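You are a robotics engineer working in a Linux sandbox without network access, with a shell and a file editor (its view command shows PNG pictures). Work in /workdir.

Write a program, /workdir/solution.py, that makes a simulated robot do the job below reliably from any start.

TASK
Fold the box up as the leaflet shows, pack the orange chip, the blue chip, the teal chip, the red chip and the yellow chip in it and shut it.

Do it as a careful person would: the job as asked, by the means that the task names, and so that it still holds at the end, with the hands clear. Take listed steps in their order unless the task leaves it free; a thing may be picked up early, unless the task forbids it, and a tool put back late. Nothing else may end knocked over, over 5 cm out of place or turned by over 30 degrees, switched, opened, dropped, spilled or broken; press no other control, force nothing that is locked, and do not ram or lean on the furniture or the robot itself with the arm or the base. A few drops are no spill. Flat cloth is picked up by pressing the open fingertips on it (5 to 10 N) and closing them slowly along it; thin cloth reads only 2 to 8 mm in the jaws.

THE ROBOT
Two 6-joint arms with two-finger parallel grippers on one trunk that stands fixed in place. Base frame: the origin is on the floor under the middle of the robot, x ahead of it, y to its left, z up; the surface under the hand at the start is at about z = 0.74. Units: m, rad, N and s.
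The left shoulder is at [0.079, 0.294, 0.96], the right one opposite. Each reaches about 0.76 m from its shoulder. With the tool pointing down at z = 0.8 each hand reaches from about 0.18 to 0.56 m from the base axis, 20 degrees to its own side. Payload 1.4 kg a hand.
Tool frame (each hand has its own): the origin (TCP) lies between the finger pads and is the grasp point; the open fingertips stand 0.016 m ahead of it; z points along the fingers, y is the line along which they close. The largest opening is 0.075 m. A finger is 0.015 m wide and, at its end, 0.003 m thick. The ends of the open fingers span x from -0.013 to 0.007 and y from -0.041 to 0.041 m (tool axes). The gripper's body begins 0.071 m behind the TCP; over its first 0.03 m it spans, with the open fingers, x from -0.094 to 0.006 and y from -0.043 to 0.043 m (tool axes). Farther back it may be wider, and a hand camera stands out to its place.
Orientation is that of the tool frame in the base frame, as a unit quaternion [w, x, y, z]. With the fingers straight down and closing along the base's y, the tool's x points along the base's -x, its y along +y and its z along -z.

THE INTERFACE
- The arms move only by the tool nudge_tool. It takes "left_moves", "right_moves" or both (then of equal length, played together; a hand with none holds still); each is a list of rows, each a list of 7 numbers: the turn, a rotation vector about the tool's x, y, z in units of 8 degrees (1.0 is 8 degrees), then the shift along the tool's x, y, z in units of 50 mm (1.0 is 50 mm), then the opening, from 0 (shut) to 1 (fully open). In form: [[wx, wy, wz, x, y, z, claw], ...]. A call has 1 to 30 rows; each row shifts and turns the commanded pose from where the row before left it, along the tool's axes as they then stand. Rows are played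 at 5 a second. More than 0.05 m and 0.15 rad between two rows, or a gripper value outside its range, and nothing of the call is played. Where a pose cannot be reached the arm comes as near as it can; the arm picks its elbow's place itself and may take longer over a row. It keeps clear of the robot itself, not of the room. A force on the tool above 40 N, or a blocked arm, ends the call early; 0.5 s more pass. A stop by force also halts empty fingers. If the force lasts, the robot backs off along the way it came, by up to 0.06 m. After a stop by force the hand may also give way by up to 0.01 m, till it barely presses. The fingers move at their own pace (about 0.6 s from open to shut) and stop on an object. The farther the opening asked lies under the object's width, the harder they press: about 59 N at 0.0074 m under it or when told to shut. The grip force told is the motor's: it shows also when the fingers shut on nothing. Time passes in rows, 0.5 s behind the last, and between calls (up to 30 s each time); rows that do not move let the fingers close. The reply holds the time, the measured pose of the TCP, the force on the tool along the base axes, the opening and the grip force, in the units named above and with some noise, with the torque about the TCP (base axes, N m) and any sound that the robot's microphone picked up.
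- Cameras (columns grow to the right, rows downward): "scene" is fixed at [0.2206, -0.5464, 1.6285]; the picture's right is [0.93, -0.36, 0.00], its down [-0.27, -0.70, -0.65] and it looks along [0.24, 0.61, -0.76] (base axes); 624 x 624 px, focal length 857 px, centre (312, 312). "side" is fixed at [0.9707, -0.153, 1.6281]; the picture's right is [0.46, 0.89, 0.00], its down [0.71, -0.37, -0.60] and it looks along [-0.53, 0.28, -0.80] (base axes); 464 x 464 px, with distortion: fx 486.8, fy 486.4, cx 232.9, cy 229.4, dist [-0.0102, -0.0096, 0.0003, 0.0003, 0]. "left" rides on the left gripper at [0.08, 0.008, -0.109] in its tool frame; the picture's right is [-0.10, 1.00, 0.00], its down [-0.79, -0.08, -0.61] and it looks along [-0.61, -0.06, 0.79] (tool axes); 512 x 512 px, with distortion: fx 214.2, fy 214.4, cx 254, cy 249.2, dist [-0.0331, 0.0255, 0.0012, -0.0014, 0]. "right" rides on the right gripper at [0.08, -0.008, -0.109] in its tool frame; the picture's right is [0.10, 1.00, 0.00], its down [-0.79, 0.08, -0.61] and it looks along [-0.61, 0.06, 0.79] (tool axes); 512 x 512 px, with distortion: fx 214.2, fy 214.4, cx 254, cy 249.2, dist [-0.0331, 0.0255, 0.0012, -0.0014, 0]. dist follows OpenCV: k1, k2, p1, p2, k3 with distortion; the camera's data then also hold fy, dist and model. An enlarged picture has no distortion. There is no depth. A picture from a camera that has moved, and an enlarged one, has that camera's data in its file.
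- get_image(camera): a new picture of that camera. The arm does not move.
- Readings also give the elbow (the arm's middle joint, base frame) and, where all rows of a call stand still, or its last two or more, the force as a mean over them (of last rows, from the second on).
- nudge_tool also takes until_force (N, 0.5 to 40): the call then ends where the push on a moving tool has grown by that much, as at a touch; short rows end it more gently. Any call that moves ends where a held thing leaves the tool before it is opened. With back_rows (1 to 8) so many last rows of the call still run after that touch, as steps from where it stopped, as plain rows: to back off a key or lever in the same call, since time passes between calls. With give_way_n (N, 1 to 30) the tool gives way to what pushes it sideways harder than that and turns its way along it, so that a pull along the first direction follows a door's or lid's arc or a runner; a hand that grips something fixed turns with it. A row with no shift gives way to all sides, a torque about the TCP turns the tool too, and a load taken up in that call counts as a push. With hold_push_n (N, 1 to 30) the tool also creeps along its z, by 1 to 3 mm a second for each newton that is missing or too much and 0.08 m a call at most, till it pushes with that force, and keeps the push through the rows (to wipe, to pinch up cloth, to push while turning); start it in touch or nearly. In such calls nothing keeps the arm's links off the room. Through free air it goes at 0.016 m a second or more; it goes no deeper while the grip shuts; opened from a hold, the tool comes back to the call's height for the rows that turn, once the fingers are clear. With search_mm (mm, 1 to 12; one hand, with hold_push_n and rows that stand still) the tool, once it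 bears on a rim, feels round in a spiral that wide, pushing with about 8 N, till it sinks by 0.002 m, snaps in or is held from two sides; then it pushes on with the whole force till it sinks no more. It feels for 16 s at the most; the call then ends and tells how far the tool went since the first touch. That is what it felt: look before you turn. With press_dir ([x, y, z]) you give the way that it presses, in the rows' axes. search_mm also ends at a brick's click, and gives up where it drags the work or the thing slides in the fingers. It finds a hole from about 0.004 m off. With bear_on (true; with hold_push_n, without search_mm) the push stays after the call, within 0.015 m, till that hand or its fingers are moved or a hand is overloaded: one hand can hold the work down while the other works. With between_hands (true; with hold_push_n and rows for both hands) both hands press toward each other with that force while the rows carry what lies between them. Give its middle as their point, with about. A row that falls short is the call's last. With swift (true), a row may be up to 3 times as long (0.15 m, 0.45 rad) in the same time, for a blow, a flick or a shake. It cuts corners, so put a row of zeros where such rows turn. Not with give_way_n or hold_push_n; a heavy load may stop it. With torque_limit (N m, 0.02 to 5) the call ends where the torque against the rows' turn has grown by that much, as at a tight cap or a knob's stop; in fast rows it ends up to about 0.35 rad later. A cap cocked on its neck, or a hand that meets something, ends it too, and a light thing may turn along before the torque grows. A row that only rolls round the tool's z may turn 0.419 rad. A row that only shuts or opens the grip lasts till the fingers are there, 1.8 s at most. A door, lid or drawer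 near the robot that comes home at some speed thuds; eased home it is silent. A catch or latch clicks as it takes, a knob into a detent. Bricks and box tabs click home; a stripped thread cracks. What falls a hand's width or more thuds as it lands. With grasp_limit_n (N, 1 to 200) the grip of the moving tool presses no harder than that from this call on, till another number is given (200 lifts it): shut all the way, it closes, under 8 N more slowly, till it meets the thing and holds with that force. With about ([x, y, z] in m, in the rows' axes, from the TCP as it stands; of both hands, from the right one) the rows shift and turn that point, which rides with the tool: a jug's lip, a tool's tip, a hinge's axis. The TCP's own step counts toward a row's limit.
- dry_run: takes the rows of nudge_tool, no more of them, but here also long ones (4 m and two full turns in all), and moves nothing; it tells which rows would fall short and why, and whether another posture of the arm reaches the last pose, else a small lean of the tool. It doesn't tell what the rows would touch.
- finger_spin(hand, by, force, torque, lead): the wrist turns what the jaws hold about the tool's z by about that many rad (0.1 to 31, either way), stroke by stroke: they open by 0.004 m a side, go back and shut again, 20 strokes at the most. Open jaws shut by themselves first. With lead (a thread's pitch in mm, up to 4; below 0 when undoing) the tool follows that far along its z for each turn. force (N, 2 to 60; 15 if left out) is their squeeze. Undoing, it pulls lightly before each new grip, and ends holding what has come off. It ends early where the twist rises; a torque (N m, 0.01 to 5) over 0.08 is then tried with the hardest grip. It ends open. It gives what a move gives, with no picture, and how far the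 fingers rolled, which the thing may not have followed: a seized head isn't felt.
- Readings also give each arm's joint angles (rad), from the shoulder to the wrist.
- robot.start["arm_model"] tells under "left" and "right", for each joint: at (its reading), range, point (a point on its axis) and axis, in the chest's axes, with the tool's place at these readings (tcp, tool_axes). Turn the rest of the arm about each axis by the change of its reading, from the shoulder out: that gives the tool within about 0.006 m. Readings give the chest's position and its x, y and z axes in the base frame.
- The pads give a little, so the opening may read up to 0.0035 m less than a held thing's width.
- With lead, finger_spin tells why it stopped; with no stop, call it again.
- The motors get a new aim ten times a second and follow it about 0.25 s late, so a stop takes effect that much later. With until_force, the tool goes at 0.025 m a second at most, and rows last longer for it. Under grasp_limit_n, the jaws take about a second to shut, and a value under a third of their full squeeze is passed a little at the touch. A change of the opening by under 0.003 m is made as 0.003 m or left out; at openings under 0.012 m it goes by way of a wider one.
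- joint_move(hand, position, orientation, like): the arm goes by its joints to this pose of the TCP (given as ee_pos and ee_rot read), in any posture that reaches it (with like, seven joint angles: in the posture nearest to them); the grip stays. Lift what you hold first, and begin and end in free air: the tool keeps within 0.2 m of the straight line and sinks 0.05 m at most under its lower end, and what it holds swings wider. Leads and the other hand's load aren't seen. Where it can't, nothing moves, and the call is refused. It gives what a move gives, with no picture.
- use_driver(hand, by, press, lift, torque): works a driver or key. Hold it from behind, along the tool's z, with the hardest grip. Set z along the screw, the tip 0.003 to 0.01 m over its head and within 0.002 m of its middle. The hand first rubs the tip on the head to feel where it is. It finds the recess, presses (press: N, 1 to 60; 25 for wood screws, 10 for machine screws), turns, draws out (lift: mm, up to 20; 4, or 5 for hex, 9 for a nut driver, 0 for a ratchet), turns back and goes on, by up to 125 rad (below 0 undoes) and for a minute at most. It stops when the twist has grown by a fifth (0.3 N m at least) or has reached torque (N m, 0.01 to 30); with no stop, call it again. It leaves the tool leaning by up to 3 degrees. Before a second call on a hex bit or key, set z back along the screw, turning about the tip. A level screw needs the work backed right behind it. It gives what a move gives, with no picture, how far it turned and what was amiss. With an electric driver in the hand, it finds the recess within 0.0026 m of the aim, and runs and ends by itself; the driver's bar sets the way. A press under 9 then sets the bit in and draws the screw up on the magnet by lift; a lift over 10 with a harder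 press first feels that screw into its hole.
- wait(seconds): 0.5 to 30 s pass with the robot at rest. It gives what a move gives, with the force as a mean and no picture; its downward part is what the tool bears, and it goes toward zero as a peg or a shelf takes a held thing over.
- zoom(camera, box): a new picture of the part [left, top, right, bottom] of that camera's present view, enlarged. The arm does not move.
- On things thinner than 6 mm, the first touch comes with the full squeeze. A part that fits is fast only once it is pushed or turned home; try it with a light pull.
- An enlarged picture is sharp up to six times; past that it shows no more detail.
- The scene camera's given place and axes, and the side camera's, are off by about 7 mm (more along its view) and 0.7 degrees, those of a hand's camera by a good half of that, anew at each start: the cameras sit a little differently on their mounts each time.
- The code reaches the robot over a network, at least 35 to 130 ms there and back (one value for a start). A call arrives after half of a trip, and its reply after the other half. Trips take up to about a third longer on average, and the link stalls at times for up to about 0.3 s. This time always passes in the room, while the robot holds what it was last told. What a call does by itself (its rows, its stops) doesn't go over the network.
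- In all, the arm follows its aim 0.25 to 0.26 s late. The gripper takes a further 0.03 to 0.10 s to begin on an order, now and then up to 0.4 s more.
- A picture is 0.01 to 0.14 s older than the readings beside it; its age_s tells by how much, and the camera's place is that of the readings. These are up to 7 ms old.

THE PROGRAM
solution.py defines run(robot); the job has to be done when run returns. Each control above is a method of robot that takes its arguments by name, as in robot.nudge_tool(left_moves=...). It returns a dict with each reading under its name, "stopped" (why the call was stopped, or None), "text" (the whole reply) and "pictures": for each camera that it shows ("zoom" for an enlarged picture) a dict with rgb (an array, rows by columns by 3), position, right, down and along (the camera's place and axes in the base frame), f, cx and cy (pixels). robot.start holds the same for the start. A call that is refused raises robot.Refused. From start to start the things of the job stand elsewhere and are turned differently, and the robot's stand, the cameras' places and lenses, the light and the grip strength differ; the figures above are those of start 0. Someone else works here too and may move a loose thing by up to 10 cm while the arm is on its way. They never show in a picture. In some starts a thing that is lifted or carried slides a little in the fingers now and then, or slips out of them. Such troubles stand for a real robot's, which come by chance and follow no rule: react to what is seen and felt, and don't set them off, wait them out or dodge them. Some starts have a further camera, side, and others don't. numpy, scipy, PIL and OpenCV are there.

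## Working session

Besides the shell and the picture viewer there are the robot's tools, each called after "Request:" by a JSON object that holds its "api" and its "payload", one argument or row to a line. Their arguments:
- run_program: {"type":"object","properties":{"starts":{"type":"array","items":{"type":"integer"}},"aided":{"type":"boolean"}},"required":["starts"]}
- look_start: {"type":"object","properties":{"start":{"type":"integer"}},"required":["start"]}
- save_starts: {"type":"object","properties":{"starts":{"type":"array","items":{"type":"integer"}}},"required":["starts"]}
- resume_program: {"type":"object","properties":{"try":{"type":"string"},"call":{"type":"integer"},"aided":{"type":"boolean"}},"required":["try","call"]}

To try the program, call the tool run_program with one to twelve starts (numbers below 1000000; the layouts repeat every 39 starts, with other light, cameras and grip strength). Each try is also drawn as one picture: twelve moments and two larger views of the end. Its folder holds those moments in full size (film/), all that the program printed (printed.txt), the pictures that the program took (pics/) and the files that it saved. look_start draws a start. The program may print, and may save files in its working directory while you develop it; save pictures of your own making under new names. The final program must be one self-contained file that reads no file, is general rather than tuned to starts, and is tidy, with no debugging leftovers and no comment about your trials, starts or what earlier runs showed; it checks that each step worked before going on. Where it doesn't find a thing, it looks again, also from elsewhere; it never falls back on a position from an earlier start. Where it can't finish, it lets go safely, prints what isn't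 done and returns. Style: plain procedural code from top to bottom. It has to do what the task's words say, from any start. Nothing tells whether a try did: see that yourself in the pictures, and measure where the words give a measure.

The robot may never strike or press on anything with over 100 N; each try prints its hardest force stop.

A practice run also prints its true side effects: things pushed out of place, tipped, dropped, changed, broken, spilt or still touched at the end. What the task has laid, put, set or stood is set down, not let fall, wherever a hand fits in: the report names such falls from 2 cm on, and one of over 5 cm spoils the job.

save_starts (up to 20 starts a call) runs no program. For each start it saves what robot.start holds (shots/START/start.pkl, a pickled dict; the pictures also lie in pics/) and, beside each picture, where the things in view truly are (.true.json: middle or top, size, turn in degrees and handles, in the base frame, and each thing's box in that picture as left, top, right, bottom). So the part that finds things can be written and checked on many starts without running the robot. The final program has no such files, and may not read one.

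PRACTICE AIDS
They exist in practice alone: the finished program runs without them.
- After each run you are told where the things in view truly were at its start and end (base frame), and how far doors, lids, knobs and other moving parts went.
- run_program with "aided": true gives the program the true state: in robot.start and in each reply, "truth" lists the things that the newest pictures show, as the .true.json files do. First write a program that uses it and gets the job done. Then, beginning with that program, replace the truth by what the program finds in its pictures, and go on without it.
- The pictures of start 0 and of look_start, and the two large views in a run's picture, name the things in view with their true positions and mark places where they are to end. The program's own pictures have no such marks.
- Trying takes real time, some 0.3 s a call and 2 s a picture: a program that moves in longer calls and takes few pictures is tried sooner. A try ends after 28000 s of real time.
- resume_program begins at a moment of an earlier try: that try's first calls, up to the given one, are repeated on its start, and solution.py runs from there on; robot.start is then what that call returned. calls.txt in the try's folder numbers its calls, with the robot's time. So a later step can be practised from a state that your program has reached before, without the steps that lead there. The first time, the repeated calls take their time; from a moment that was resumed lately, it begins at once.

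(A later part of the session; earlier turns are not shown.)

```bash
cd /workdir/src; cat d_fold.py
```

```text
# ---------------------------------------------------------------- moving the box

def land(hand, T, gap, load, wide=np.zeros(3)):
    """Come down on T, from the side by wide, and build up the load; the touch tells how far off the hand's height was."""
    hover(hand, shifted(T, wide), gap)
    if wide.any():
        move(hand, lifted(shifted(T, wide), 0.012), step=0.02)
    settle(hand, lifted(T, 0.007))
    move(hand, [lifted(T, -0.001)] * 2 + [T] * 3, load=[None] * 2 + [(load[0] * k, load[1]) for k in (0.5, 1, 1)])
    for _ in range(2):
        error = (apply(T, load[1]) - apply(true_pose(hand), load[1]))[2] - 0.0008
        if abs(error) > 0.0005:
            ARMS[hand]["level"] = np.clip(ARMS[hand]["level"] + error, -0.007, 0.007)
            move(hand, [T] * 2, load=load)


def slide(goal):
    """Drag the flat blank to goal under two fingertips."""
    way = (goal[:3, 3] - BOX["pose"][:3, 3]) * 1.1
    spots = apply(BOX["pose"], [(x, y, CARD / 2) for x in (-0.04, 0, 0.04) for y in (-0.02, 0.02, 0.17)])
    start = min(spots, key=lambda p: max(abs(radius("left", p + k * way) - 0.38) + 3 * max(0, 0.33 - (p + k * way)[0]) for k in (0, 1)))
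    far = max(radius("left", start), radius("left", start + way))
    R = tool_axes(radial("left", start + way / 2), max(0, far - 0.41) * 4)
    path = [tip_at(start + t * way, R) for t in np.linspace(0, 1, 6)]
    press, drag = (12 * UP, (0.004, 0, TIP)), (12 * UP - 4.8 * unit(way), (0.004, 0, TIP))
    land("left", path[0], 0.06, press)
    move("left", path + path[-1:], load=drag, step=0.012, swing=0.06)
    BOX["pose"] = shifted(BOX["pose"], way / 1.1)
    move("left", [path[-1], lifted(path[-1], 0.05)])


def past_board(pose, border):
    """This pose of the box, shifted to the left as far as it takes to stay border away from the chips' board."""
    points = edge_points(pose, BOX["angles"])[0]
    points = points[points[:, 2] < TABLE + 2 * BOARD_HEIGHT]
    return shifted(pose, (0, next((y for y in np.arange(0, 0.15, 0.005) if not on_board(points + (0, y, 0), border)), 0.15), 0))


def carry(goal, lift=0.004):
    """Take the box by a raised side as far toward goal as one grip allows."""
    start = BOX["pose"]
    a, b, swing = apply(start, MIDDLE), apply(goal, MIDDLE), wrap(yaw_of(goal) - yaw_of(start))
    grips = [frame(turn([0, s * D(90 - BOX["angles"][side]), 0]), (s * 0.0965, 0, 0)) @ frame(tool_axes(heading), (0, 0, 0.034))
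             for s, side in ((1, "right side"), (-1, "left side")) if BOX["angles"][side] > 55 for heading in (D(90), D(-90))]
    if not grips:
        raise Stuck("no side stands up to carry the box by")
    for share in (1, 0.7, 0.5, 0.3):
        end = b if share == 1 else np.array([0.41, 0.35, b[2]])
        stops = [start] + [past_board(frame(turn(UP * (yaw_of(start) + swing * share * t)), a + (end - a) * t) @ frame(p=-MIDDLE),
                                      0.01 if t * share == 1 else 0.028)
                           for t in np.linspace(0, 1, max(4, int(abs(swing * share) / 0.15) + 1))[1:]]
        for pitch in (0, 15, -15, 30, -30):
            tilted = [grip @ frame(turn([0, D(pitch), 0])) for grip in grips]
            fit = [min(min(margin("left", stop @ grip), margin("left", lifted(stop @ grip, 0.05)), 0.4) - 0.08
                       - 3 * max(0, 0.25 - radius("left", (stop @ grip)[:3, 3])) for stop in stops) for grip in tilted]
            if max(fit) > 0:
                break
        if max(fit) > 0:
            break
    grip = tilted[int(np.argmax(fit))]
    hover("left", start @ grip, 0.04)
    settle("left", lifted(start @ grip, 0.04))
    move("left", start @ grip)
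    move("left", [start @ grip] * 3, 0, grasp_limit_n=20)
    if read_gap("left") > 0.0007:
        move("left", [lifted(stop @ grip, lift) for stop in stops] + [stops[-1] @ grip] * 2, step=0.015, swing=0.08)
        BOX["pose"] = stops[-1]
    move("left", [BOX["pose"] @ grip] * 2, 0.04, grasp_limit_n=200)


def stands_at(goal, near, square):
    error = inverse(goal) @ BOX["pose"]
    return np.linalg.norm(error[:3, 3]) < near and abs(yaw_of(error)) < D(square)


def bring(goal, near=0.015, square=7, how=carry):
    """Put the box at goal, unless it is near enough to it."""
    options = {}
    for _ in range(7):
        if stands_at(goal, near, 181 if how is slide else square):
            return
        attempt(how, goal, **options)
        meant = BOX["pose"]
        look()
        # A box that stays behind may have caught on the table's edge with a corner that hangs over it.
        if how is carry and not stands_at(meant, 0.02, 10):
            options = {"lift": 0.035}
    if not stands_at(goal, 1.5 * near, 181 if how is slide else 1.5 * square):
        raise Stuck("the box could not be moved into reach")


def attempt(step, *args, **options):
    """Run a step; if a move in it is stopped, free the hands so that the caller can look and try again."""
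    try:
        return step(*args, **options)
    except Blocked:
        for hand in ("right", "left"):
            if true_pose(hand)[2, 3] < TABLE + 0.13:
                let_go(hand)
        return None


# ---------------------------------------------------------------- folding one crease with one hand

def facing(hand, crease):
    """+1 or -1: the way along the crease in which the hand's camera looks away from the shoulder."""
    return 1 if math.sin(radial(hand, crease[:3, 3]) - yaw_of(crease)) > 0 else -1


def astride(crease, side, inset, roll, gap, dz=0.0):
    """Jaws across the crease: one fingertip on the card, inset inside it, and the hand rolled inward about that tip."""
    R = turn([0, -roll, 0]) @ tool_axes(side * math.pi / 2)
    middle = np.array([gap / 2 * math.cos(roll) - inset, 0, CARD / 2 + dz + gap / 2 * math.sin(roll)])
    return crease @ frame(R, middle - R[:, 2] * TIP)


def inner_load(side, gap, force, share=1.0):
    return force * UP, (0.004, side * gap * (share - 0.5), TIP)


def unhand(crease, side, inset, roll, force):
    """Open the jaws about the inner fingertip, so that the panel springs back slowly, and lift the hand."""
    gaps = np.linspace(read_gap("left"), OPEN, 5)[1:]
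    move("left", [astride(crease, side, inset, roll, gap) for gap in gaps]
         + [astride(crease, side, inset, roll * k, OPEN, dz) for k, dz in ((0.5, 0.008), (0, 0.03), (0, 0.085))],
         [*gaps, OPEN, OPEN, OPEN],
         [inner_load(side, gap, force * k) for gap, k in zip(gaps, (0.8, 0.6, 0.4, 0.2))] + [None] * 3, grasp_limit_n=200)


def roll_up(name, length, goal, hold):
    """One pass at a crease: one fingertip holds the card down while the other lifts the panel's edge by a roll of the hand.

    Once the panel stands clear of the finger, the jaws shut and bend it to goal degrees. Tells whether they did.
    """
    crease, angle = crease_frame(name, BOX["pose"]), D(max(BOX["angles"][name], 0))
    side, steep = facing("left", crease), angle > D(55)
    force = 14 if steep or angle > D(28) else np.interp(radius("left", crease[:3, 3]), (0.32, 0.39), (15, 21))
    span, height = max(length * math.cos(angle), 0) + CARD / 2 * math.sin(angle), length * math.sin(angle)
    flat, low = height < 0.002, height < 0.008
    inset = min(0.067 - span, 0.02 if flat else length + 0.006 if steep else 0.03)
    gap = min(inset + span + (0.007 if low else 0.014), OPEN)
    level = -CARD / gap
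    both = inner_load(side, gap, 12, 0.75 if low else 0.85)
    land("left", astride(crease, side, inset, level, gap), gap, both, crease[:3, 0] * (0 if flat else 0.01))
    # Near the shoulder the joints' friction swells the force reading, which leaves less room under its limit.
    force = np.clip(12 + 27 - np.linalg.norm(NOW["reply"]["left_contact_force"]), 12, force)
    squeeze, both = force / 2 if height < 0.015 else 6, (force * UP, both[1])
    gaps = np.linspace(gap, inset + span - 0.004, 4)[[0, 1, 2, 3, 3, 3]]
    move("left", [astride(crease, side, inset, level, max(g, inset + span)) for g in gaps], gaps, both, grasp_limit_n=min(squeeze, 7.9))
    inset = np.clip(read_gap("left") - span, inset - 0.006, inset)
    depth = height - (span + inset) * math.sin(level)

    def width(roll):
        return inset * math.cos(roll) + math.sqrt(max(length ** 2 - (depth + inset * math.sin(roll)) ** 2, (0.6 * length) ** 2))

    def firm(roll):
        return force + 5 * math.sin(roll)

    top = D(28 if flat else 22 if steep else 35 if height < 0.018 else 40)
    if low and read_grip("left") < 4:
        move("left", [astride(crease, side, inset, level, width(level))] * 3, width(level) - 0.006, both)
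        inset = read_gap("left") - span
    rolls = np.r_[level, np.linspace(level + D(2), top, int((top - level) / (0.06 if low else 0.1)) + 1)]
    move("left", [astride(crease, side, inset, r, width(r)) for r in rolls], [width(r) - 0.006 for r in rolls],
         [both] + [inner_load(side, width(r), firm(r)) for r in rolls[1:]], swing=0.145, grasp_limit_n=squeeze)
    gap = read_gap("left")
    free = depth + inset * math.sin(top) > 0.7 * length and read_grip("left") < 3.5 and gap > width(top) - 0.01
    if free:
        # Past upright the hand rolls on, so that the outer fingertip keeps a long lever on the panel.
        angles = np.radians(np.linspace(50, goal, 40))
        rolls = np.maximum(top, np.interp(angles, (D(90), D(130)), (0, D(38))))
        widths = np.where(angles - rolls > math.pi / 2, (inset * np.sin(angles) + 0.0025) / np.sin(angles - rolls),
                          inset * np.cos(rolls) + length * np.cos(angles - rolls) + 0.0025)
        end = min(gap, widths[-1])
        gaps = np.r_[np.linspace(gap, end, max(int((gap - end) / 0.0032), 1) + 1)[1:], end]
        rolls = np.interp(gaps, widths[::-1], rolls[::-1])
        move("left", [astride(crease, side, inset, r, g) for r, g in zip(rolls, gaps)], gaps,
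             [inner_load(side, g, firm(r)) for r, g in zip(rolls, gaps)], grasp_limit_n=12)
        top = rolls[-1]
        wait(hold)
    unhand(crease, side, inset, top, firm(top))
    return free


def curl(name, length, want, goal, station):
    """Bend a panel past its place, pass by pass, until it springs back to no less than want degrees."""
    for _ in range(30):
        if BOX["angles"][name] >= want:
            return
        bring(station, 0.03, 14, carry if max(BOX["angles"]["left side"], BOX["angles"]["right side"]) > 55 else slide)
        if BOX["angles"][name] < 55:
            attempt(roll_up, name, length, min(goal, 135), 3 if want > 80 else 15)
        elif attempt(roll_up, name, length, goal, 15):
            goal = min(goal + 5, 165)
        look(name)
    if BOX["angles"][name] < want - 3:
        raise Stuck(f"the {name} does not stay folded")


def first_side():
    """The side that is easiest to fold with the blank turned as it lies, and where to drag the blank for it."""
    yaw, choices = yaw_of(BOX["pose"]), []
    for x in np.arange(0.33, 0.52, 0.015):
        for y in np.arange(0.2, 0.5, 0.02):
            pose = flat_pose(x, y, yaw)
            low, high = apply(pose, OUTLINE).min(0), apply(pose, OUTLINE).max(0)
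            crowded = max(0, 0.17 - low[0]) + max(0, high[0] - 0.64) + 0.1 * (on_board(apply(pose, OUTLINE * 1.1)) > 0)
            for name in ("right side", "left side"):
                crease = crease_frame(name, pose)
                side = facing("left", crease)
                room = min(margin("left", astride(crease, side, 0.025, roll, OPEN, dz)) for roll, dz in ((0, 0.085), (D(50), 0)))
                choices.append((min(room, 0.35) - 10 * crowded - 10 * max(0, 0.34 - crease[0, 3])
                                - 3 * abs(radius("left", crease[:3, 3]) - 0.37) - 0.5 * np.linalg.norm((pose - BOX["pose"])[:3, 3]),
                                name, pose))
    return max(choices, key=lambda choice: choice[0])[1:]


def sweep_ear(name, anchor, path, hold):
    """One fingertip holds the floor down while the other swings the ear in along path: (degrees, m from its crease)."""
    sx, sy = (int(k) for k in np.sign(PANELS[name][1][:2]))

    def spot(degrees, r):
        return apply(BOX["pose"], (sx * (0.0965 - r * math.sin(D(degrees))), sy * (0.0656 + r * math.cos(D(degrees))), 0))

    held = spot(anchor, 0.066 if sy < 0 else 0.06)

    def pose(degrees, r, roll=D(5)):
        v = spot(degrees, r) - held
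        gap = np.linalg.norm(v) / math.cos(roll)
        return astride(frame(turn(UP * math.atan2(v[1], v[0])), held), sx * sy, 0, roll, gap) @ frame(p=(-0.007, 0, 0)), gap

    T, gap = pose(*path[0], D(1.5))
    wide = min(0.009 + 0.04 * math.cos(D(BOX["angles"][PANELS[name][0]])), 0.019)
    land("left", T, gap, inner_load(sx * sy, gap, 11), T[:3, 1] * np.sign(T[:3, 1] @ (T[:3, 3] - held)) * wide)
    points = [(1 - t) * np.array(a) + t * np.array(b) for a, b in zip(path, path[1:]) for t in np.arange(0, 1, 0.2)] + [path[-1]] * 2
    poses, gaps = zip(*[pose(*point) for point in points])
    move("left", poses, gaps, [inner_load(sx * sy, gap, 11) for gap in gaps])
    wait(hold)
    move("left", poses[-2::-2], gaps[-2::-2], [inner_load(sx * sy, gap, 8) for gap in gaps[-2::-2]])
    hover("left", poses[-2::-2][-1])


def fold_ear(name, station):
    for _ in range(8):
        angle = BOX["angles"][name]
        if angle > 72:
            return
        bring(station, 0.03, 14)
        if angle < 25:
            attempt(sweep_ear, name, 56, [(-33, 0.032), (15, 0.025), (80, 0.022)], 2)
        else:
            attempt(sweep_ear, name, 98, [(min(angle - 35, 20), 0.03), (90, 0.024), (140, 0.03)], 12)
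        look(name)
    if BOX["angles"][name] < 65:
        raise Stuck(f"the {name} does not stay folded")


def square_up(name):
    """Push a side that leans out back upright."""
    crease = crease_frame(name, BOX["pose"])
    side, inset, roll = facing("left", crease), 0.035, D(4)
    land("left", astride(crease, side, inset, roll, 0.07), 0.07, inner_load(side, 0.07, 12))
    gaps = np.r_[np.linspace(0.07, inset, 8)[1:], inset, inset]
    move("left", [astride(crease, side, inset, roll, gap) for gap in gaps], gaps, [inner_load(side, gap, 12) for gap in gaps], grasp_limit_n=6)
    unhand(crease, side, inset, roll, 12)


# ---------------------------------------------------------------- the front wall

def wall_grip(hand, pitch, x, z, roll, gap):
    """Jaws across the front wall with the outer fingertip x outside its crease and z above it; roll in degrees."""
    crease = crease_frame("front wall", BOX["pose"])
    R = turn([0, -D(roll), 0]) @ tool_axes(facing(hand, crease) * math.pi / 2, D(pitch))
    return crease @ tip_at(np.array([x - gap / 2 * math.cos(D(roll)), 0, z - gap / 2 * math.sin(D(roll))]), R, (0.005, 0, TIP))


def way(degrees):
    return np.array([math.cos(D(degrees)), math.sin(D(degrees))])


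def outer_tip(gap):
    """The right hand's fingertip that lies outside the front wall, in the tool's axes."""
    return 0.005, -facing("right", crease_frame("front wall", BOX["pose"])) * gap / 2, TIP


def outside_wall():
    """How far outside the front wall's crease that fingertip is."""
    return apply(inverse(crease_frame("front wall", BOX["pose"])) @ true_pose("right"), outer_tip(read_gap("right")))[0]


def follow(pitch, last, keys):
    """Take the right hand on from the key last through keys, each with its count of rows and of corrected parts.

    A key is x, z, roll and gap as in wall_grip, and the force on the outer fingertip along x and z.
    """
    R = crease_frame("front wall", BOX["pose"])[:3, :3]
    for key, rows, corrected in keys:
        for part in np.split(np.linspace(last, key, rows * max(corrected, 1) + 1)[1:], max(corrected, 1)):
            points = [*part, part[-1]]
            move("right", [wall_grip("right", pitch, *p[:4]) for p in points], [p[3] for p in [last, *part]],
                 [(R @ (p[4], 0, p[5]), outer_tip(p[3])) for p in points])
            last = part[-1]
            if corrected:
                correct("right", wall_grip("right", pitch, *last[:4]), 0.6)


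def hold_floor():
    """The left hand holds the floor down, leaning away from the front wall. Gives the right hand's pitch for that wall."""
    land("left", tip_at(apply(BOX["pose"], (-0.01, 0.025, CARD / 2)), tool_axes(yaw_of(BOX["pose"]), D(10), D(-33)), (0.005, 0, TIP)),
         0, (15 * UP, (0.005, 0, TIP)))
    return far_pitch("right", apply(crease_frame("front wall", BOX["pose"]), (-0.03, 0, 0)), 30)


def leave_wall():
    ARMS["right"]["trim"] = ARMS["right"]["bias"]
    rise("right", 0.07)
    park("right")
    move("left", true_pose("left"))


def lift_wall():
    """Press a fingertip against the bend of the flat front wall and lift it, so that there is room under it afterwards."""
    pitch, out, edge = hold_floor(), crease_frame("front wall", BOX["pose"])[:3, 0], 0.0445
    last, press = (0.062, -CARD / 2, -25, OPEN, 0, 8), (edge, 0.0008, -25, OPEN, 8, 0)
    start = wall_grip("right", pitch, *last[:4])
    hover("right", shifted(start, 0.018 * out), OPEN, 0.12)
    land("right", start, OPEN, (8 * UP, outer_tip(OPEN)), 0.018 * out)
    follow(pitch, last, [((0.058, 0, -25, OPEN, 0, 0), 2, 0), ((edge, -0.0005, -25, OPEN, 4, 0), 4, 0)])
    # The touch tells more exactly than the cameras where the wall is.
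    BOX["felt"] = 0
    for _ in range(3):
        error = np.clip(outside_wall() - edge, -0.004, 0.004)
        BOX.update(pose=shifted(BOX["pose"], out * error), felt=BOX["felt"] + error)
        correct("right", wall_grip("right", pitch, *press[:4]), 0.6)
        follow(pitch, press, [(press, 2, 0)])
    follow(pitch, press, [((*(edge * way(a + 2)), -25, OPEN, *(8 * way(a) - 5 * way(a + 90))), 4, 0) for a in (20, 40, 54)])
    wait(3)
    ARMS["right"]["trim"] = ARMS["right"]["bias"]
    follow(pitch, (*(edge * way(55)), -25, OPEN, 4, 0), [((0.06, 0.012, -25, OPEN, 0, 0), 4, 0)])
    BOX["angles"]["front wall"] = 25
    leave_wall()


def wrap_wall():
    """The right hand reaches under the lifted front wall, raises it and wraps the inner wall over the ears."""
    def tips(outer, inner):
        v = np.subtract(outer, inner)
        return (*outer, math.degrees(math.atan2(v[1], v[0])), np.linalg.norm(v))

    BOX["pose"] = shifted(BOX["pose"], crease_frame("front wall", BOX["pose"])[:3, 0] * BOX["felt"])
    pitch, low = hold_floor(), BOX["angles"]["front wall"] < 34
    before, under = [(x, z, roll, 0.066, 0, 0) for x, z, roll in (((0.056, 0.005, -35), (0.038, 0.005, -38)) if low
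                                                                   else ((0.05, 0.025, -48), (0.038, 0.015, -48)))]
    hover("right", wall_grip("right", pitch, *before[:4]), before[3], 0.12)
    settle("right", lifted(wall_grip("right", pitch, *before[:4]), 0.005))
    follow(pitch, before, [(before, 1, 0), (under, 4, 1), (under, 1, 0)])
    follow(pitch, under, [((*(0.029 * way(a - 3)), roll, 0.066, *(-5 * way(a + 90))), 2, 2) for a, roll in ((30, -48), (60, -54))]
           + [((0.007, 0.029, -57, 0.066, 4, -1), 2, 2), ((0.007, 0.029, -57, 0.048, 3, -1), 2, 3),
              ((*tips((0.008, 0.029), (-0.026, 0.046)), 1, 5), 2, 4), ((*tips((0.006, 0.023), (-0.024, 0.031)), 1, 4), 2, 3),
              ((*tips((0.004, 0.016), (-0.018, 0.018)), 0, 2), 2, 3)])
    # The tabs drag on the floor; rocking the shutting jaws walks them up to their slots.
    move("right", [wall_grip("right", pitch, 0.004, 0.009, 3, 0.022)] * 3, 0.022)
    for k, roll in enumerate((3, -2, -7, -12, 2, -4, -10) * 2):
        if k > 3 and read_gap("right") < 0.0105:
            break
        move("right", [wall_grip("right", pitch, 0.003, 0.009, roll, read_gap("right"))] * 3, 0, grasp_limit_n=40)
    # A push down drives the tabs into the slots, so that the wall stays when the jaws open.
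    T = wall_grip("right", pitch, 0.003, 0.012, 0, 0.009)
    for force in (6, 11, 16, 20, 24):
        if force < 20 or NOW["clicks"] < 2:
            move("right", [T] * 3, 0, (force * UP, (0.005, 0, TIP)), grasp_limit_n=25)
    move("right", [T] * 2, 0, (4 * UP, (0.005, 0, TIP)))
    move("right", [T] * 3, 0.03, grasp_limit_n=200)
    BOX["angles"].update(WRAPPED)
    leave_wall()


def seat_tabs(squeeze, push):
    """Pinch the double wall and push it down until both tabs click into their slots."""
    def grip(z):
        return wall_grip("left", 0, -0.003, z, 0, 0)

    hover("left", grip(0.025), 0.03)
    settle("left", grip(0.06))
    move("left", [grip(0.025)] * 2)
    move("left", [grip(0.025)] * 4, 0, grasp_limit_n=squeeze)
    for force in np.linspace(push - 18, push, 4):
        if NOW["clicks"] < 2:
            move("left", [grip(0.022)] * 3, 0, (force * UP, (0.005, 0, TIP)))
    move("left", [grip(0.022)] * 4, 0.02, grasp_limit_n=200)


def tip_back():
    """Rock the box back over its rear crease, so that the back wall and the lid stand off the table afterwards."""
    def rocked(degrees):
        return BOX["pose"] @ hinge(PANELS["back wall"][1], (-1, 0, 0), D(degrees))

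    grip = max((frame(tool_axes(0, D(pitch)), (0, -0.066, 0.028)) for pitch in range(0, 45, 5)),
               key=lambda grip: min(margin("left", rocked(a) @ grip) for a in (0, 40, 80)))
    hover("left", rocked(0) @ grip, 0.035, 0.09)
    settle("left", lifted(rocked(0) @ grip, 0.04))
    move("left", rocked(0) @ grip)
    move("left", [rocked(0) @ grip] * 3, 0, grasp_limit_n=200)
    move("left", [rocked(a) @ grip for a in np.linspace(0, 80, 15)])
    wait(15)
    move("left", [rocked(a) @ grip for a in np.linspace(80, 0, 14)] + [rocked(0) @ grip])
    move("left", [rocked(0) @ grip] * 2, 0.035)


def raise_back(station):
    for _ in range(3):
        bring(station)
        attempt(tip_back)
        look("back wall")
        if BOX["angles"]["back wall"] > 22:
            return
    raise Stuck("the back wall does not stay up")
```

```bash
cd /workdir/src; cat e_pack.py c_to_look.py
```

```text
# ---------------------------------------------------------------- packing

# Where the chips go on the box's floor, in their order: the back row first, then the front row.
SPOTS = {"orange": (-0.044, 0.034), "blue": (0.044, 0.034), "teal": (0, 0.034), "red": (-0.033, -0.022), "yellow": (0.033, -0.022)}
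# How far each hand is tipped for a chip, in degrees, best first.
PITCHES = {"right": (36, 44, 20, 8, 52), "left": (10, 22, 36, 44)}


def packing_hand():
    """The right hand, unless the board keeps the box too far from it."""
    return "right" if radius("right", clear_of_board(FOR_PACKING)[:3, 3]) < 0.62 else "left"


def chip_grip(point, heading, pitch, dz=0.0):
    """The pose of a hand for a chip whose underside has its middle at point; pitch in degrees."""
    return tip_at(point + (0.006 + dz) * UP, tool_axes(heading, D(pitch)), (0.003, 0, TIP))


def chip_spot(hand, colour, pitch):
    """The hand's pose for setting down a chip that it took at this pitch; a chip that has to be tipped lands on one edge first."""
    spot = apply(BOX["pose"], (*SPOTS[colour], CARD / 2))
    needed = far_pitch(hand, spot, min(pitch, 36))
    tipped = math.sin(D(needed - pitch))
    return chip_grip(spot - 0.012 * tipped * BOX["pose"][:3, 1], yaw_of(BOX["pose"]) + math.pi / 2, needed, 0.0005 + abs(tipped) * CHIP_WIDTH / 2)


def make_room(hand):
    """Push the first two chips apart by opening the jaws between them."""
    T = chip_spot(hand, "teal", PITCHES[hand][0])
    hover(hand, T, 0.02, 0.062)
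    settle(hand, lifted(T, 0.025))
    move(hand, [T] * 2)
    move(hand, [T] * 6, np.linspace(0.02, 0.057, 6))
    hover(hand, T, 0.05, 0.062)


def holds_chip(hand):
    return abs(read_gap(hand) - CHIP_WIDTH) < 0.005


def chip_way(start, end):
    """Poses that take a held chip from over start to over end: low, and higher only where it crosses the box's wall."""
    whole = twist_of(inverse(start) @ end)
    poses = [start @ twist(whole * t) for t in np.linspace(0, 1, int(np.linalg.norm(whole[3:]) / 0.018) + 2)]
    apart = [np.linalg.norm(np.maximum(abs(apply(inverse(BOX["pose"]), T[:3, 3])[:2]) - (0.098, 0.07), 0)) for T in poses]
    return [lifted(T, dz) for T, dz in zip(poses, np.interp(apart, (0.055, 0.085), (0.062, 0.03)))]


def set_down(hand, T):
    settle(hand, lifted(T, 0.05), holding=True)
    settle(hand, lifted(T, 0.02), holding=True)
    move(hand, [T] * 3, holding=True)
    move(hand, [T] * 3, 0.055)
    hover(hand, T, None, 0.062)


def put_chip(hand, colour, chip):
    point = chip[:3, 3]
    headings = sorted((yaw_of(chip) + k * math.pi / 2 for k in range(4)), key=lambda a: -math.cos(a - radial(hand, point) - 0.2))
    rise(hand, 0.062)
    for heading, pitch in [(heading, far_pitch(hand, point, least)) for least in PITCHES[hand] for heading in headings[:3]]:
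        grip, spot = chip_grip(point, heading, pitch), chip_spot(hand, colour, pitch)
        way = chip_way(grip, spot)
        if can_go(hand, [lifted(grip, 0.06), lifted(grip, -0.003), *way[::-4][::-1]]):
            break
    else:
        raise Stuck(f"the {colour} chip is out of reach")
    hover(hand, grip, 0.07, 0.062)
    settle(hand, lifted(grip, 0.025))
    move(hand, [grip] * 2)
    move(hand, [grip] * 4, 0, grasp_limit_n=200)
    if not holds_chip(hand):
        raise Blocked("the fingers missed the chip")
    move(hand, way[0], step=0.008, holding=True)
    try:
        move(hand, way, holding=True)
    except Blocked:
        if holds_chip(hand):
            passed = int(np.argmin([np.linalg.norm((T - true_pose(hand))[:3, 3]) for T in way]))
            move(hand, way[passed::-1], holding=True)
            set_down(hand, grip)
        raise
    set_down(hand, spot)


def ready_to_pack():
    """Put the box where it is packed and shut, unless it stands there."""
    station = clear_of_board(FOR_PACKING)
    if not stands_at(station, 0.022, 10):
        park("right")
        bring(station)
        park("left", 0.16)
        look(hand=packing_hand())


def pack(colour):
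    hand = packing_hand()
    for tolerance in (0.014, 0.02, 1, 1, 1):
        ready_to_pack()
        if colour == "teal":
            attempt(make_room, hand)
        attempt(put_chip, hand, colour, find_chip(hand, colour))
        chip = sight_chip(look(hand=hand), colour, BOX["pose"][:3, 3], 0.06)
        if chip is not None and in_box(chip[:3, 3], 0.015):
            CHIPS[colour] = chip[:3, 3]
            if colour == "yellow" or math.dist(apply(inverse(BOX["pose"]), CHIPS[colour])[:2], SPOTS[colour]) < tolerance:
                return
    raise Stuck(f"the {colour} chip is not in the box")


# ---------------------------------------------------------------- shutting

PRESSER, BRACE, PUSHER = (0.006, -0.035, TIP), (0.006, 0.035, TIP), (-0.003, 0, TIP)


def on_lid(back, lid, along=0.066, lean=None):
    """The left hand with one fingertip on the lid, along from its crease; on a low lid the other one braces the back wall."""
    face = panel_frames(BOX["pose"], {"back wall": back, "lid": lid})["lid"]
    point = (apply(face, (0, 0.114 + along, -CARD / 2)) if back + lid >= 90
             else apply(face, (0, 0.2422, -CARD / 2)) - (0.128 - along) * UP)
    lean = lean or np.interp(lid, (50, 64, 78, 90), (32, 35, 26, 22))
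    return tip_at(point, tool_axes(yaw_of(BOX["pose"]), D(28), -D(lean)), PRESSER)


def in_front(y, z):
    """The right hand as a flat pusher, with the edge of its shut fingers along the front wall."""
    return BOX["pose"] @ tip_at(np.array([0, y, z]), tool_axes(math.pi / 2, D(52)) @ turn(UP * math.pi / 2), PUSHER)


def in_box_frame(hand, point):
    return apply(inverse(BOX["pose"]) @ true_pose(hand), point)


def lower_lid():
    """The right hand keeps the box from sliding while the left raises the back wall and brings the lid most of the way down."""
    hover("right", in_front(-0.095, 0.022), 0, 0.062)
    settle("right", in_front(-0.085, 0.022))
    move("right", in_front(-0.072, 0.022))
    # A lid that is bent already is pushed next to its crease, or its wings would come down on the ears.
    back, lid = BOX["angles"]["back wall"], BOX["angles"]["lid"]
    back, lid, along, lean = (back + lid, 0, 0.1, 32) if lid < 15 else (back, min(lid, 56), 0.006, 12)
    behind = shifted(on_lid(back, lid, along, lean), BOX["pose"][:3, 1] * 0.018)
    move("left", lifted(behind, 0.04), 0.07)
    settle("left", behind)
    move("left", [on_lid(a, lid, along, lean) for a in np.linspace(back, 90, 8)])
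    move("left", [on_lid(90, lid + 4 * t, along + (0.066 - along) * t, lean + (32 - lean) * t) for t in (0.3, 0.6, 1, 1)])
    move("left", [on_lid(90, a) for a in (10, 18, 26, 34, 42, 50, 56, 61, 64) if a > lid + 4])


def tuck_flap(deeper):
    """The right hand bends the flap in while the lid is still high, then both hands go down. Tells whether the flap is inside."""
    def held():
        """How far the box has given way, and the lid's angle, by where the left hand's fingertips are."""
        slack, (_, y, z) = in_box_frame("left", BRACE)[1] - 0.0705, in_box_frame("left", PRESSER)
        return slack, math.degrees(math.atan2(0.069 + slack - y, z - 0.0465))

    def push(flap):
        slack, lid = held()
        _, y, z = apply(panel_frames(np.eye(4), {"back wall": 90, "lid": lid, "flap": flap})["flap"], (0, 0.2652, -CARD / 2))
        T = in_front(y + slack - 0.001 + deeper * (flap > 90), max(z - 0.002, 0.054))
        move("right", [T] * 2, step=0.008)
        correct("right", T, 0.7)

    move("left", [on_lid(90, 64)] * 2)
    move("right", in_front(-0.105, in_box_frame("right", PUSHER)[2] + 0.005))
    for _ in range(2):
        correct("left", on_lid(90, 64), 0.7)
        move("left", [on_lid(90, 64)] * 2)
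    move("right", in_front(-0.105, 0.1))
    for flap in (30, 45, 60, 75, 90, 102, 112, 118):
        push(flap)
    for lid in np.arange(66, 84, 2.5):
        if held()[1] < 75:
            move("left", [on_lid(90, lid)] * 2, load=(2 * UP, PRESSER))
            push(118)
    move("left", [on_lid(90, 82)] * 3, load=(6 * UP, PRESSER))
    ARMS["left"]["trim"], ARMS["right"]["trim"] = ARMS["left"]["bias"], ARMS["right"]["bias"]
    return held()[1] > 78


def leave_lid(T):
    move("left", [shifted(T, z * (UP + BOX["pose"][:3, 1] / 2)) for z in (0, 0.005, 0.01, 0.02, 0.03, 0.05, 0.08)])


def close_lid():
    try:
        lower_lid()
        if not any(tuck_flap(deeper) for deeper in (0, 0.003, 0.005)):
            raise Blocked("the flap does not go in")
    except Blocked:
        if true_pose("left")[2, 3] < TABLE + 0.13:
            leave_lid(true_pose("left"))
        raise
    finally:
        # The right hand may stand under the flap, so it backs out before it rises.
        move("right", in_front(-0.115, in_box_frame("right", PUSHER)[2] + 0.015))
    move("left", [on_lid(90, lid) for lid in (85, 88, 90, 90)], load=(10 * UP, PRESSER))
    wait(20)
    leave_lid(on_lid(90, 90))


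def shut():
    if BOX["angles"]["back wall"] + BOX["angles"]["lid"] < 100:
        ready_to_pack()
    park("left", 0.16)
    for _ in range(3):
        attempt(close_lid)
        park("left")
        BOX["angles"].update(GUESSES[-1])
        look("back wall", "lid", "flap", hand="right")
        if BOX["angles"]["back wall"] > 80 and BOX["angles"]["lid"] > 84:
            return
    raise Stuck("the lid does not stay shut")


# ---------------------------------------------------------------- the job

# Where the box is put for each step, so that the hands reach it: x, y, its turn in degrees, and the room it needs in front.
FOR_SIDES = (0.375, 0.4, -45, 0.17)
FOR_FRONT_EARS = (0.4, 0.28, 22, 0.18)
FOR_FRONT_WALL = (0.345, 0.235, 22, 0.123)
FOR_RIGHT_WING = (0.362, 0.228, 16, 0.08)
FOR_LEFT_WING = (0.35, 0.245, -28, 0.08)
FOR_BACK_WALL = (0.39, 0.25, 0, 0.095)
FOR_PACKING = (0.374, 0.19, -25, 0.072)


def clear_of_board(station):
    """The station's pose, swung about the left shoulder as far as it takes to keep off the chips' board."""
    x, y, degrees, room = station
    front = [(across, -ahead, 0) for across in np.linspace(-0.1, 0.1, 11) for ahead in (room, room - 0.03)]
    poses = [hinge(SHOULDER["left"], UP, D(swing)) @ flat_pose(x, y, D(degrees)) for swing in range(30)]
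    return past_board(next((pose for pose in poses if not on_board(apply(pose, front), 0.01)), poses[-1]), 0.01)


def fold_sides():
    if max(BOX["angles"]["left side"], BOX["angles"]["right side"]) < 76:
        name, station = first_side()
        bring(station, 0.025, how=slide)
        curl(name, 0.045, 79, 150, station)
    station = clear_of_board(FOR_SIDES)
    bring(station)
    for name, want in zip(sorted(("left side", "right side"), key=BOX["angles"].get), (79, 72)):
        curl(name, 0.045, want, 150, station)


def fold_ears():
    for end, station in (("back", FOR_SIDES), ("front", FOR_FRONT_EARS)):
        station = clear_of_board(station)
        bring(station)
        fold_ear(f"right {end} ear", station)
        fold_ear(f"left {end} ear", station)
    for name in ("right side", "left side"):
        attempt(square_up, name)
        look(name)


def fold_front_wall():
    def wrapped():
        return BOX["angles"]["front wall"] > 78 and BOX["angles"]["wall top"] + BOX["angles"]["inner wall"] > 150

    pushes = [(25, 28), (40, 32), (14, 32), (200, 34)]
    for _ in range(10):
        if not wrapped():
            flat = BOX["angles"]["front wall"] < 12
            if flat:
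                BOX["angles"].update({"wall top": BOX["angles"]["wall top"] + BOX["angles"]["inner wall"], "inner wall": 0})
                curl("wall top", 0.0483, 67, 135, clear_of_board(FOR_FRONT_EARS))
            bring(clear_of_board(FOR_FRONT_WALL))
            park("left")
            by_left = BOX["pose"]
            look("front wall", hand="right")
            apart = twist_of(inverse(BOX["pose"]) @ by_left)
            if np.linalg.norm(apart[3:]) < 0.015:
                BOX["pose"] = BOX["pose"] @ twist(apart / 2)
            NOW["clicks"] = 0
            attempt(lift_wall if flat else wrap_wall)
            park("right")
        elif pushes:
            attempt(seat_tabs, *pushes.pop(0))
        look("front wall", "wall top", "inner wall")
        if wrapped() and NOW["clicks"] >= 2:
            BOX.update(wrapped=True, angles={**BOX["angles"], **WRAPPED})
            return
    raise Stuck("the tabs did not click into their slots" if wrapped() else "the front wall does not stay wrapped")


def crease_lid():
    bring(clear_of_board(FOR_RIGHT_WING))
    curl("right wing", 0.037, 86, 155, clear_of_board(FOR_RIGHT_WING))
    curl("left wing", 0.037, 86, 155, clear_of_board(FOR_LEFT_WING))
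    # The flap is left short of square: its spring against the inner wall is what holds the lid shut.
    curl("flap", 0.0366, 55, 112, clear_of_board(FOR_BACK_WALL))


def fold_back_wall():
    raise_back(clear_of_board(FOR_BACK_WALL))


def persist(step, *args):
    """Run a step; where a move between its checked parts is stopped, clear the hands and take the step up again."""
    for _ in range(3):
        try:
            return step(*args)
        except Blocked:
            clear_hands()
    return step(*args)


def clear_hands():
    for hand in ("right", "left"):
        attempt(let_go, hand)
        attempt(park, hand, 0.16)


def run(robot):
    wake(robot)
    steps = [("find the blank", calibrate), ("find the chips", find_board), ("fold the sides", fold_sides), ("fold the ears", fold_ears),
             ("fold the front wall", fold_front_wall),
             ("crease the wings and the flap", crease_lid), ("raise the back wall", fold_back_wall),
             *[(f"pack the {colour} chip", pack, colour) for colour in SPOTS], ("shut the lid", shut)]
    for done, (_, step, *args) in enumerate(steps):
        try:
            persist(step, *args)
        except (Stuck, Blocked, robot.Refused) as trouble:
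            print(f"Stopped: {trouble}. Not done: {', '.join(name for name, *_ in steps[done:])}.")
            break
    else:
        print("The box is folded, packed and shut.")
    clear_hands()
# ---------------------------------------------------------------- calibrating and looking

def find_blank():
    """Look over the table's left half, from one place after another, until the flat blank shows."""
    for x, y, turned in ((0.42, 0.22, 0), (0.42, 0.1, -0.5), (0.42, 0.33, 0.6), (0.55, 0.25, 0), (0.42, 0.45, 0)):
        view = attempt(view_from_above, "left", np.array([x, y, TABLE]), 0.23, turned, 0.16)
        fit = view and fit_blank(view, flat_pose(x, y - MIDDLE[1], 0), 0.2, 180)
        if fit:
            BOX["pose"] = shifted(fit["pose"], (view["pose"] - fit["view"]["pose"])[:3, 3] * (1, 1, 0))
            return
    raise Stuck("the blank is not to be seen")


def survey_poses(hand, count):
    """Tool poses of all sorts from which the hand's camera sees the flat blank, in an order that keeps the ways short."""
    rng, poses = np.random.default_rng(len(hand) + count), []
    for k in range(4000):
        target = apply(BOX["pose"], (rng.uniform(-0.06, 0.06), rng.uniform(-0.06, 0.16), 0))
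        wide = k / 4000
        T = view_pose(hand, target, rng.uniform(0.24, 0.34 + 0.6 * wide), radial(hand, target) + rng.uniform(-1.5, 1.5),
                      rng.uniform(-0.35, 0.7), rng.uniform(-0.65, 0.65))
        if 0.09 < T[2, 3] - TABLE < 0.26 and 0.29 < T[0, 3] < 0.5 and abs(T[1, 3] - SHOULDER[hand][1]) < 0.45 and margin(hand, T) > 0.2:
            poses.append(T)
        if len(poses) == count:
            break
    return sorted(poses, key=lambda T: ik(hand, T)[5])


def fit_arms(sightings):
    """Fit both arms' joint offsets, camera mounts and stands, and the blank's place, to the cameras' sightings of the blank."""
    start = BOX["pose"]
    spread = np.r_[np.tile(np.r_[np.radians([0.7, 0.5, 0.5, 2, 2, 2, 0.3, 0.3, 0.3]), [0.003] * 3, 0.005, 0.005], 2), 0.1, 0.1, 0.3]

    def errors(x):
        x = x * spread
        for hand, own in zip(SHOULDER, (x[:14], x[14:28])):
            ARMS[hand].update(offsets=own[:6], mount=ARMS[hand]["told_mount"] @ twist(own[6:12]), shift=frame(p=(*own[12:], 0)))
        BOX["pose"] = start @ flat_pose(*x[28:], z=0)
        return np.array([weight @ twist_of(inverse(BOX["pose"] @ seen) @ hand_camera(hand, q)) for hand, q, seen, weight in sightings])

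    def robust(x):
        e = errors(x)
        size = np.sum(e * e, 1, keepdims=True) / 12 + 1e-9
        return np.r_[(e * np.sqrt(np.log1p(size) / size)).ravel(), x]

    x = least_squares(lambda x: np.r_[errors(x).ravel() * 0.3, x], np.zeros(31), max_nfev=6).x
    return np.linalg.norm(errors(least_squares(robust, x, max_nfev=12).x), axis=1)


def sight_blank(hand, count, sightings):
    for T in survey_poses(hand, count):
        if can_go(hand, [T]):
            move(hand, [T] * 3, OPEN)
            view = take_view(hand, apply(BOX["pose"], OUTLINE * 1.15))
            fit = fit_blank(view, BOX["pose"], 0.07, 12)
            if fit:
                noise = np.linalg.inv(fit["information"][:6, :6]) + np.diag(np.repeat([D(0.12), 0.0006], 3) ** 2)
                sightings.append((hand, view["joints"], inverse(fit["pose"]) @ fit["view"]["pose"], np.linalg.cholesky(np.linalg.inv(noise)).T))
                if sum(s[0] == hand for s in sightings) in (1, 2, 4):
                    fit_arms(sightings)
    park(hand)


def calibrate():
    """Find the blank, and learn from views of it where the hands and their cameras really are."""
    for _ in range(3):
        park("right")
        find_blank()
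        park("left")
        sightings = []
        for hand, count in (("left", 10), ("right", 14), ("left", 6)):
            sight_blank(hand, count, sightings)
        if len(sightings) >= 12:
            errors, hands = fit_arms(sightings), np.array([s[0] for s in sightings])
            if all((errors[hands == hand] < 6).sum() >= max(6, 0.75 * (hands == hand).sum()) for hand in SHOULDER):
                return
    raise Stuck("the hands' cameras do not agree on the blank")


def viewpoints(hand, names):
    """Where to aim for these creases, and the turns from the radial to look from: first across the crease, then unlike that."""
    target = apply(BOX["pose"], (0, 0.03, 0.01))
    if not names:
        return target, [0, 0.6, -0.6, 0]
    crease = apply(panel_frames(BOX["pose"], BOX["angles"])[names[0]], PANELS[names[0]][1])
    target = target + 0.7 * (crease - target)
    if hand == "right" or "ear" in names[0]:
        return target, [0, 0.6, -0.6, 0]
    across = {turned: math.cos(radial(hand, target) + turned - yaw_of(crease_frame(names[0], BOX["pose"]))) for turned in (0, 0.5, -0.5, 1, -1)}
    first = max(across, key=lambda turned: abs(across[turned]) + 0.25 * (across[turned] < 0) - 0.25 * abs(turned))
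    return target, [first] + sorted(across, key=lambda turned: -abs(across[turned] - across[first]) - 0.2 * abs(turned - first))[:3]


def look(*names, hand="left"):
    """Bring the box's pose and these creases' angles up to date, looking again from elsewhere in doubt. Gives the last view."""
    height, fits = 0.11 if BOX["angles"]["back wall"] < 10 and "back wall" not in names else 0.17, []
    for k in range(4):
        target, turns = viewpoints(hand, names)
        view = attempt(view_from_above, hand, target, 0.19 if fits or k % 2 == 0 else 0.28, turns[k], height)
        found = view and fit_box(view, names)
        if not found:
            continue
        doubt = np.linalg.norm((found["pose"] - BOX["pose"])[:3, 3]) > 0.05 or found["share"] < 0.56
        fits.append(found)
        fit, lead = fit_creases(fits, names) if names else (found, math.inf)
        BOX["pose"] = fit["pose"]
        if not doubt and lead > 10 or len(fits) == 3:
            break
    if not fits:
        raise Stuck("the box is not to be seen")
    BOX["angles"] = fit["angles"]
    return fit["view"]


def find_board():
    """Find the chips, and under them their board."""
    middle = np.array([0.42, -0.08, TABLE + BOARD_HEIGHT + CHIP_HEIGHT])
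    for turned in (0, 0.5, -0.5, 0):
        view = view_from_above("right", middle, 0.24, turned)
        seen = squares(view, flat_pose(*middle[:2], 0, middle[2]), 0.26, np.radians(range(0, 90, 6)), 0.002)
        seen = {colour: pose[:3, 3] for colour, (worth, pose) in seen.items() if worth > 0.28}
        CHIPS.update(seen)
        if seen:
            middle = np.median(list(seen.values()), 0)
            BOARD["pose"], share = fit_board(view, middle)
            if len(seen) == len(HUES) and share > 0.4:
                break
    park("right")
    if not BOARD:
        raise Stuck("the chips are not to be seen")


def find_chip(hand, colour):
    """The pose of a chip's underside: from close by where it was last seen, else from farther off and from other sides."""
    places = [(CHIPS.get(colour, BOARD["pose"][:3, 3]), 0.13, 0), (BOARD["pose"][:3, 3], 0.24, 0.5), (BOX["pose"][:3, 3], 0.2, 0),
              (BOARD["pose"][:3, 3], 0.24, -0.5), (np.array([0.42, 0.05, TABLE]), 0.28, 0), (np.array([0.42, -0.3, TABLE]), 0.28, 0)]
    for middle, reach, turned in places:
        for _ in range(2):
            view = attempt(view_from_above, hand, middle, reach, turned, 0.11 if hand == "right" and middle[1] < 0.1 else 0.17)
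            chip = view and sight_chip(view, colour, middle, reach)
            if chip is None:
                break
            CHIPS[colour] = chip[:3, 3]
            if reach < 0.15 or in_box(CHIPS[colour]):
                return chip
            middle, reach = CHIPS[colour], 0.13
    raise Stuck(f"the {colour} chip is not to be seen")
```

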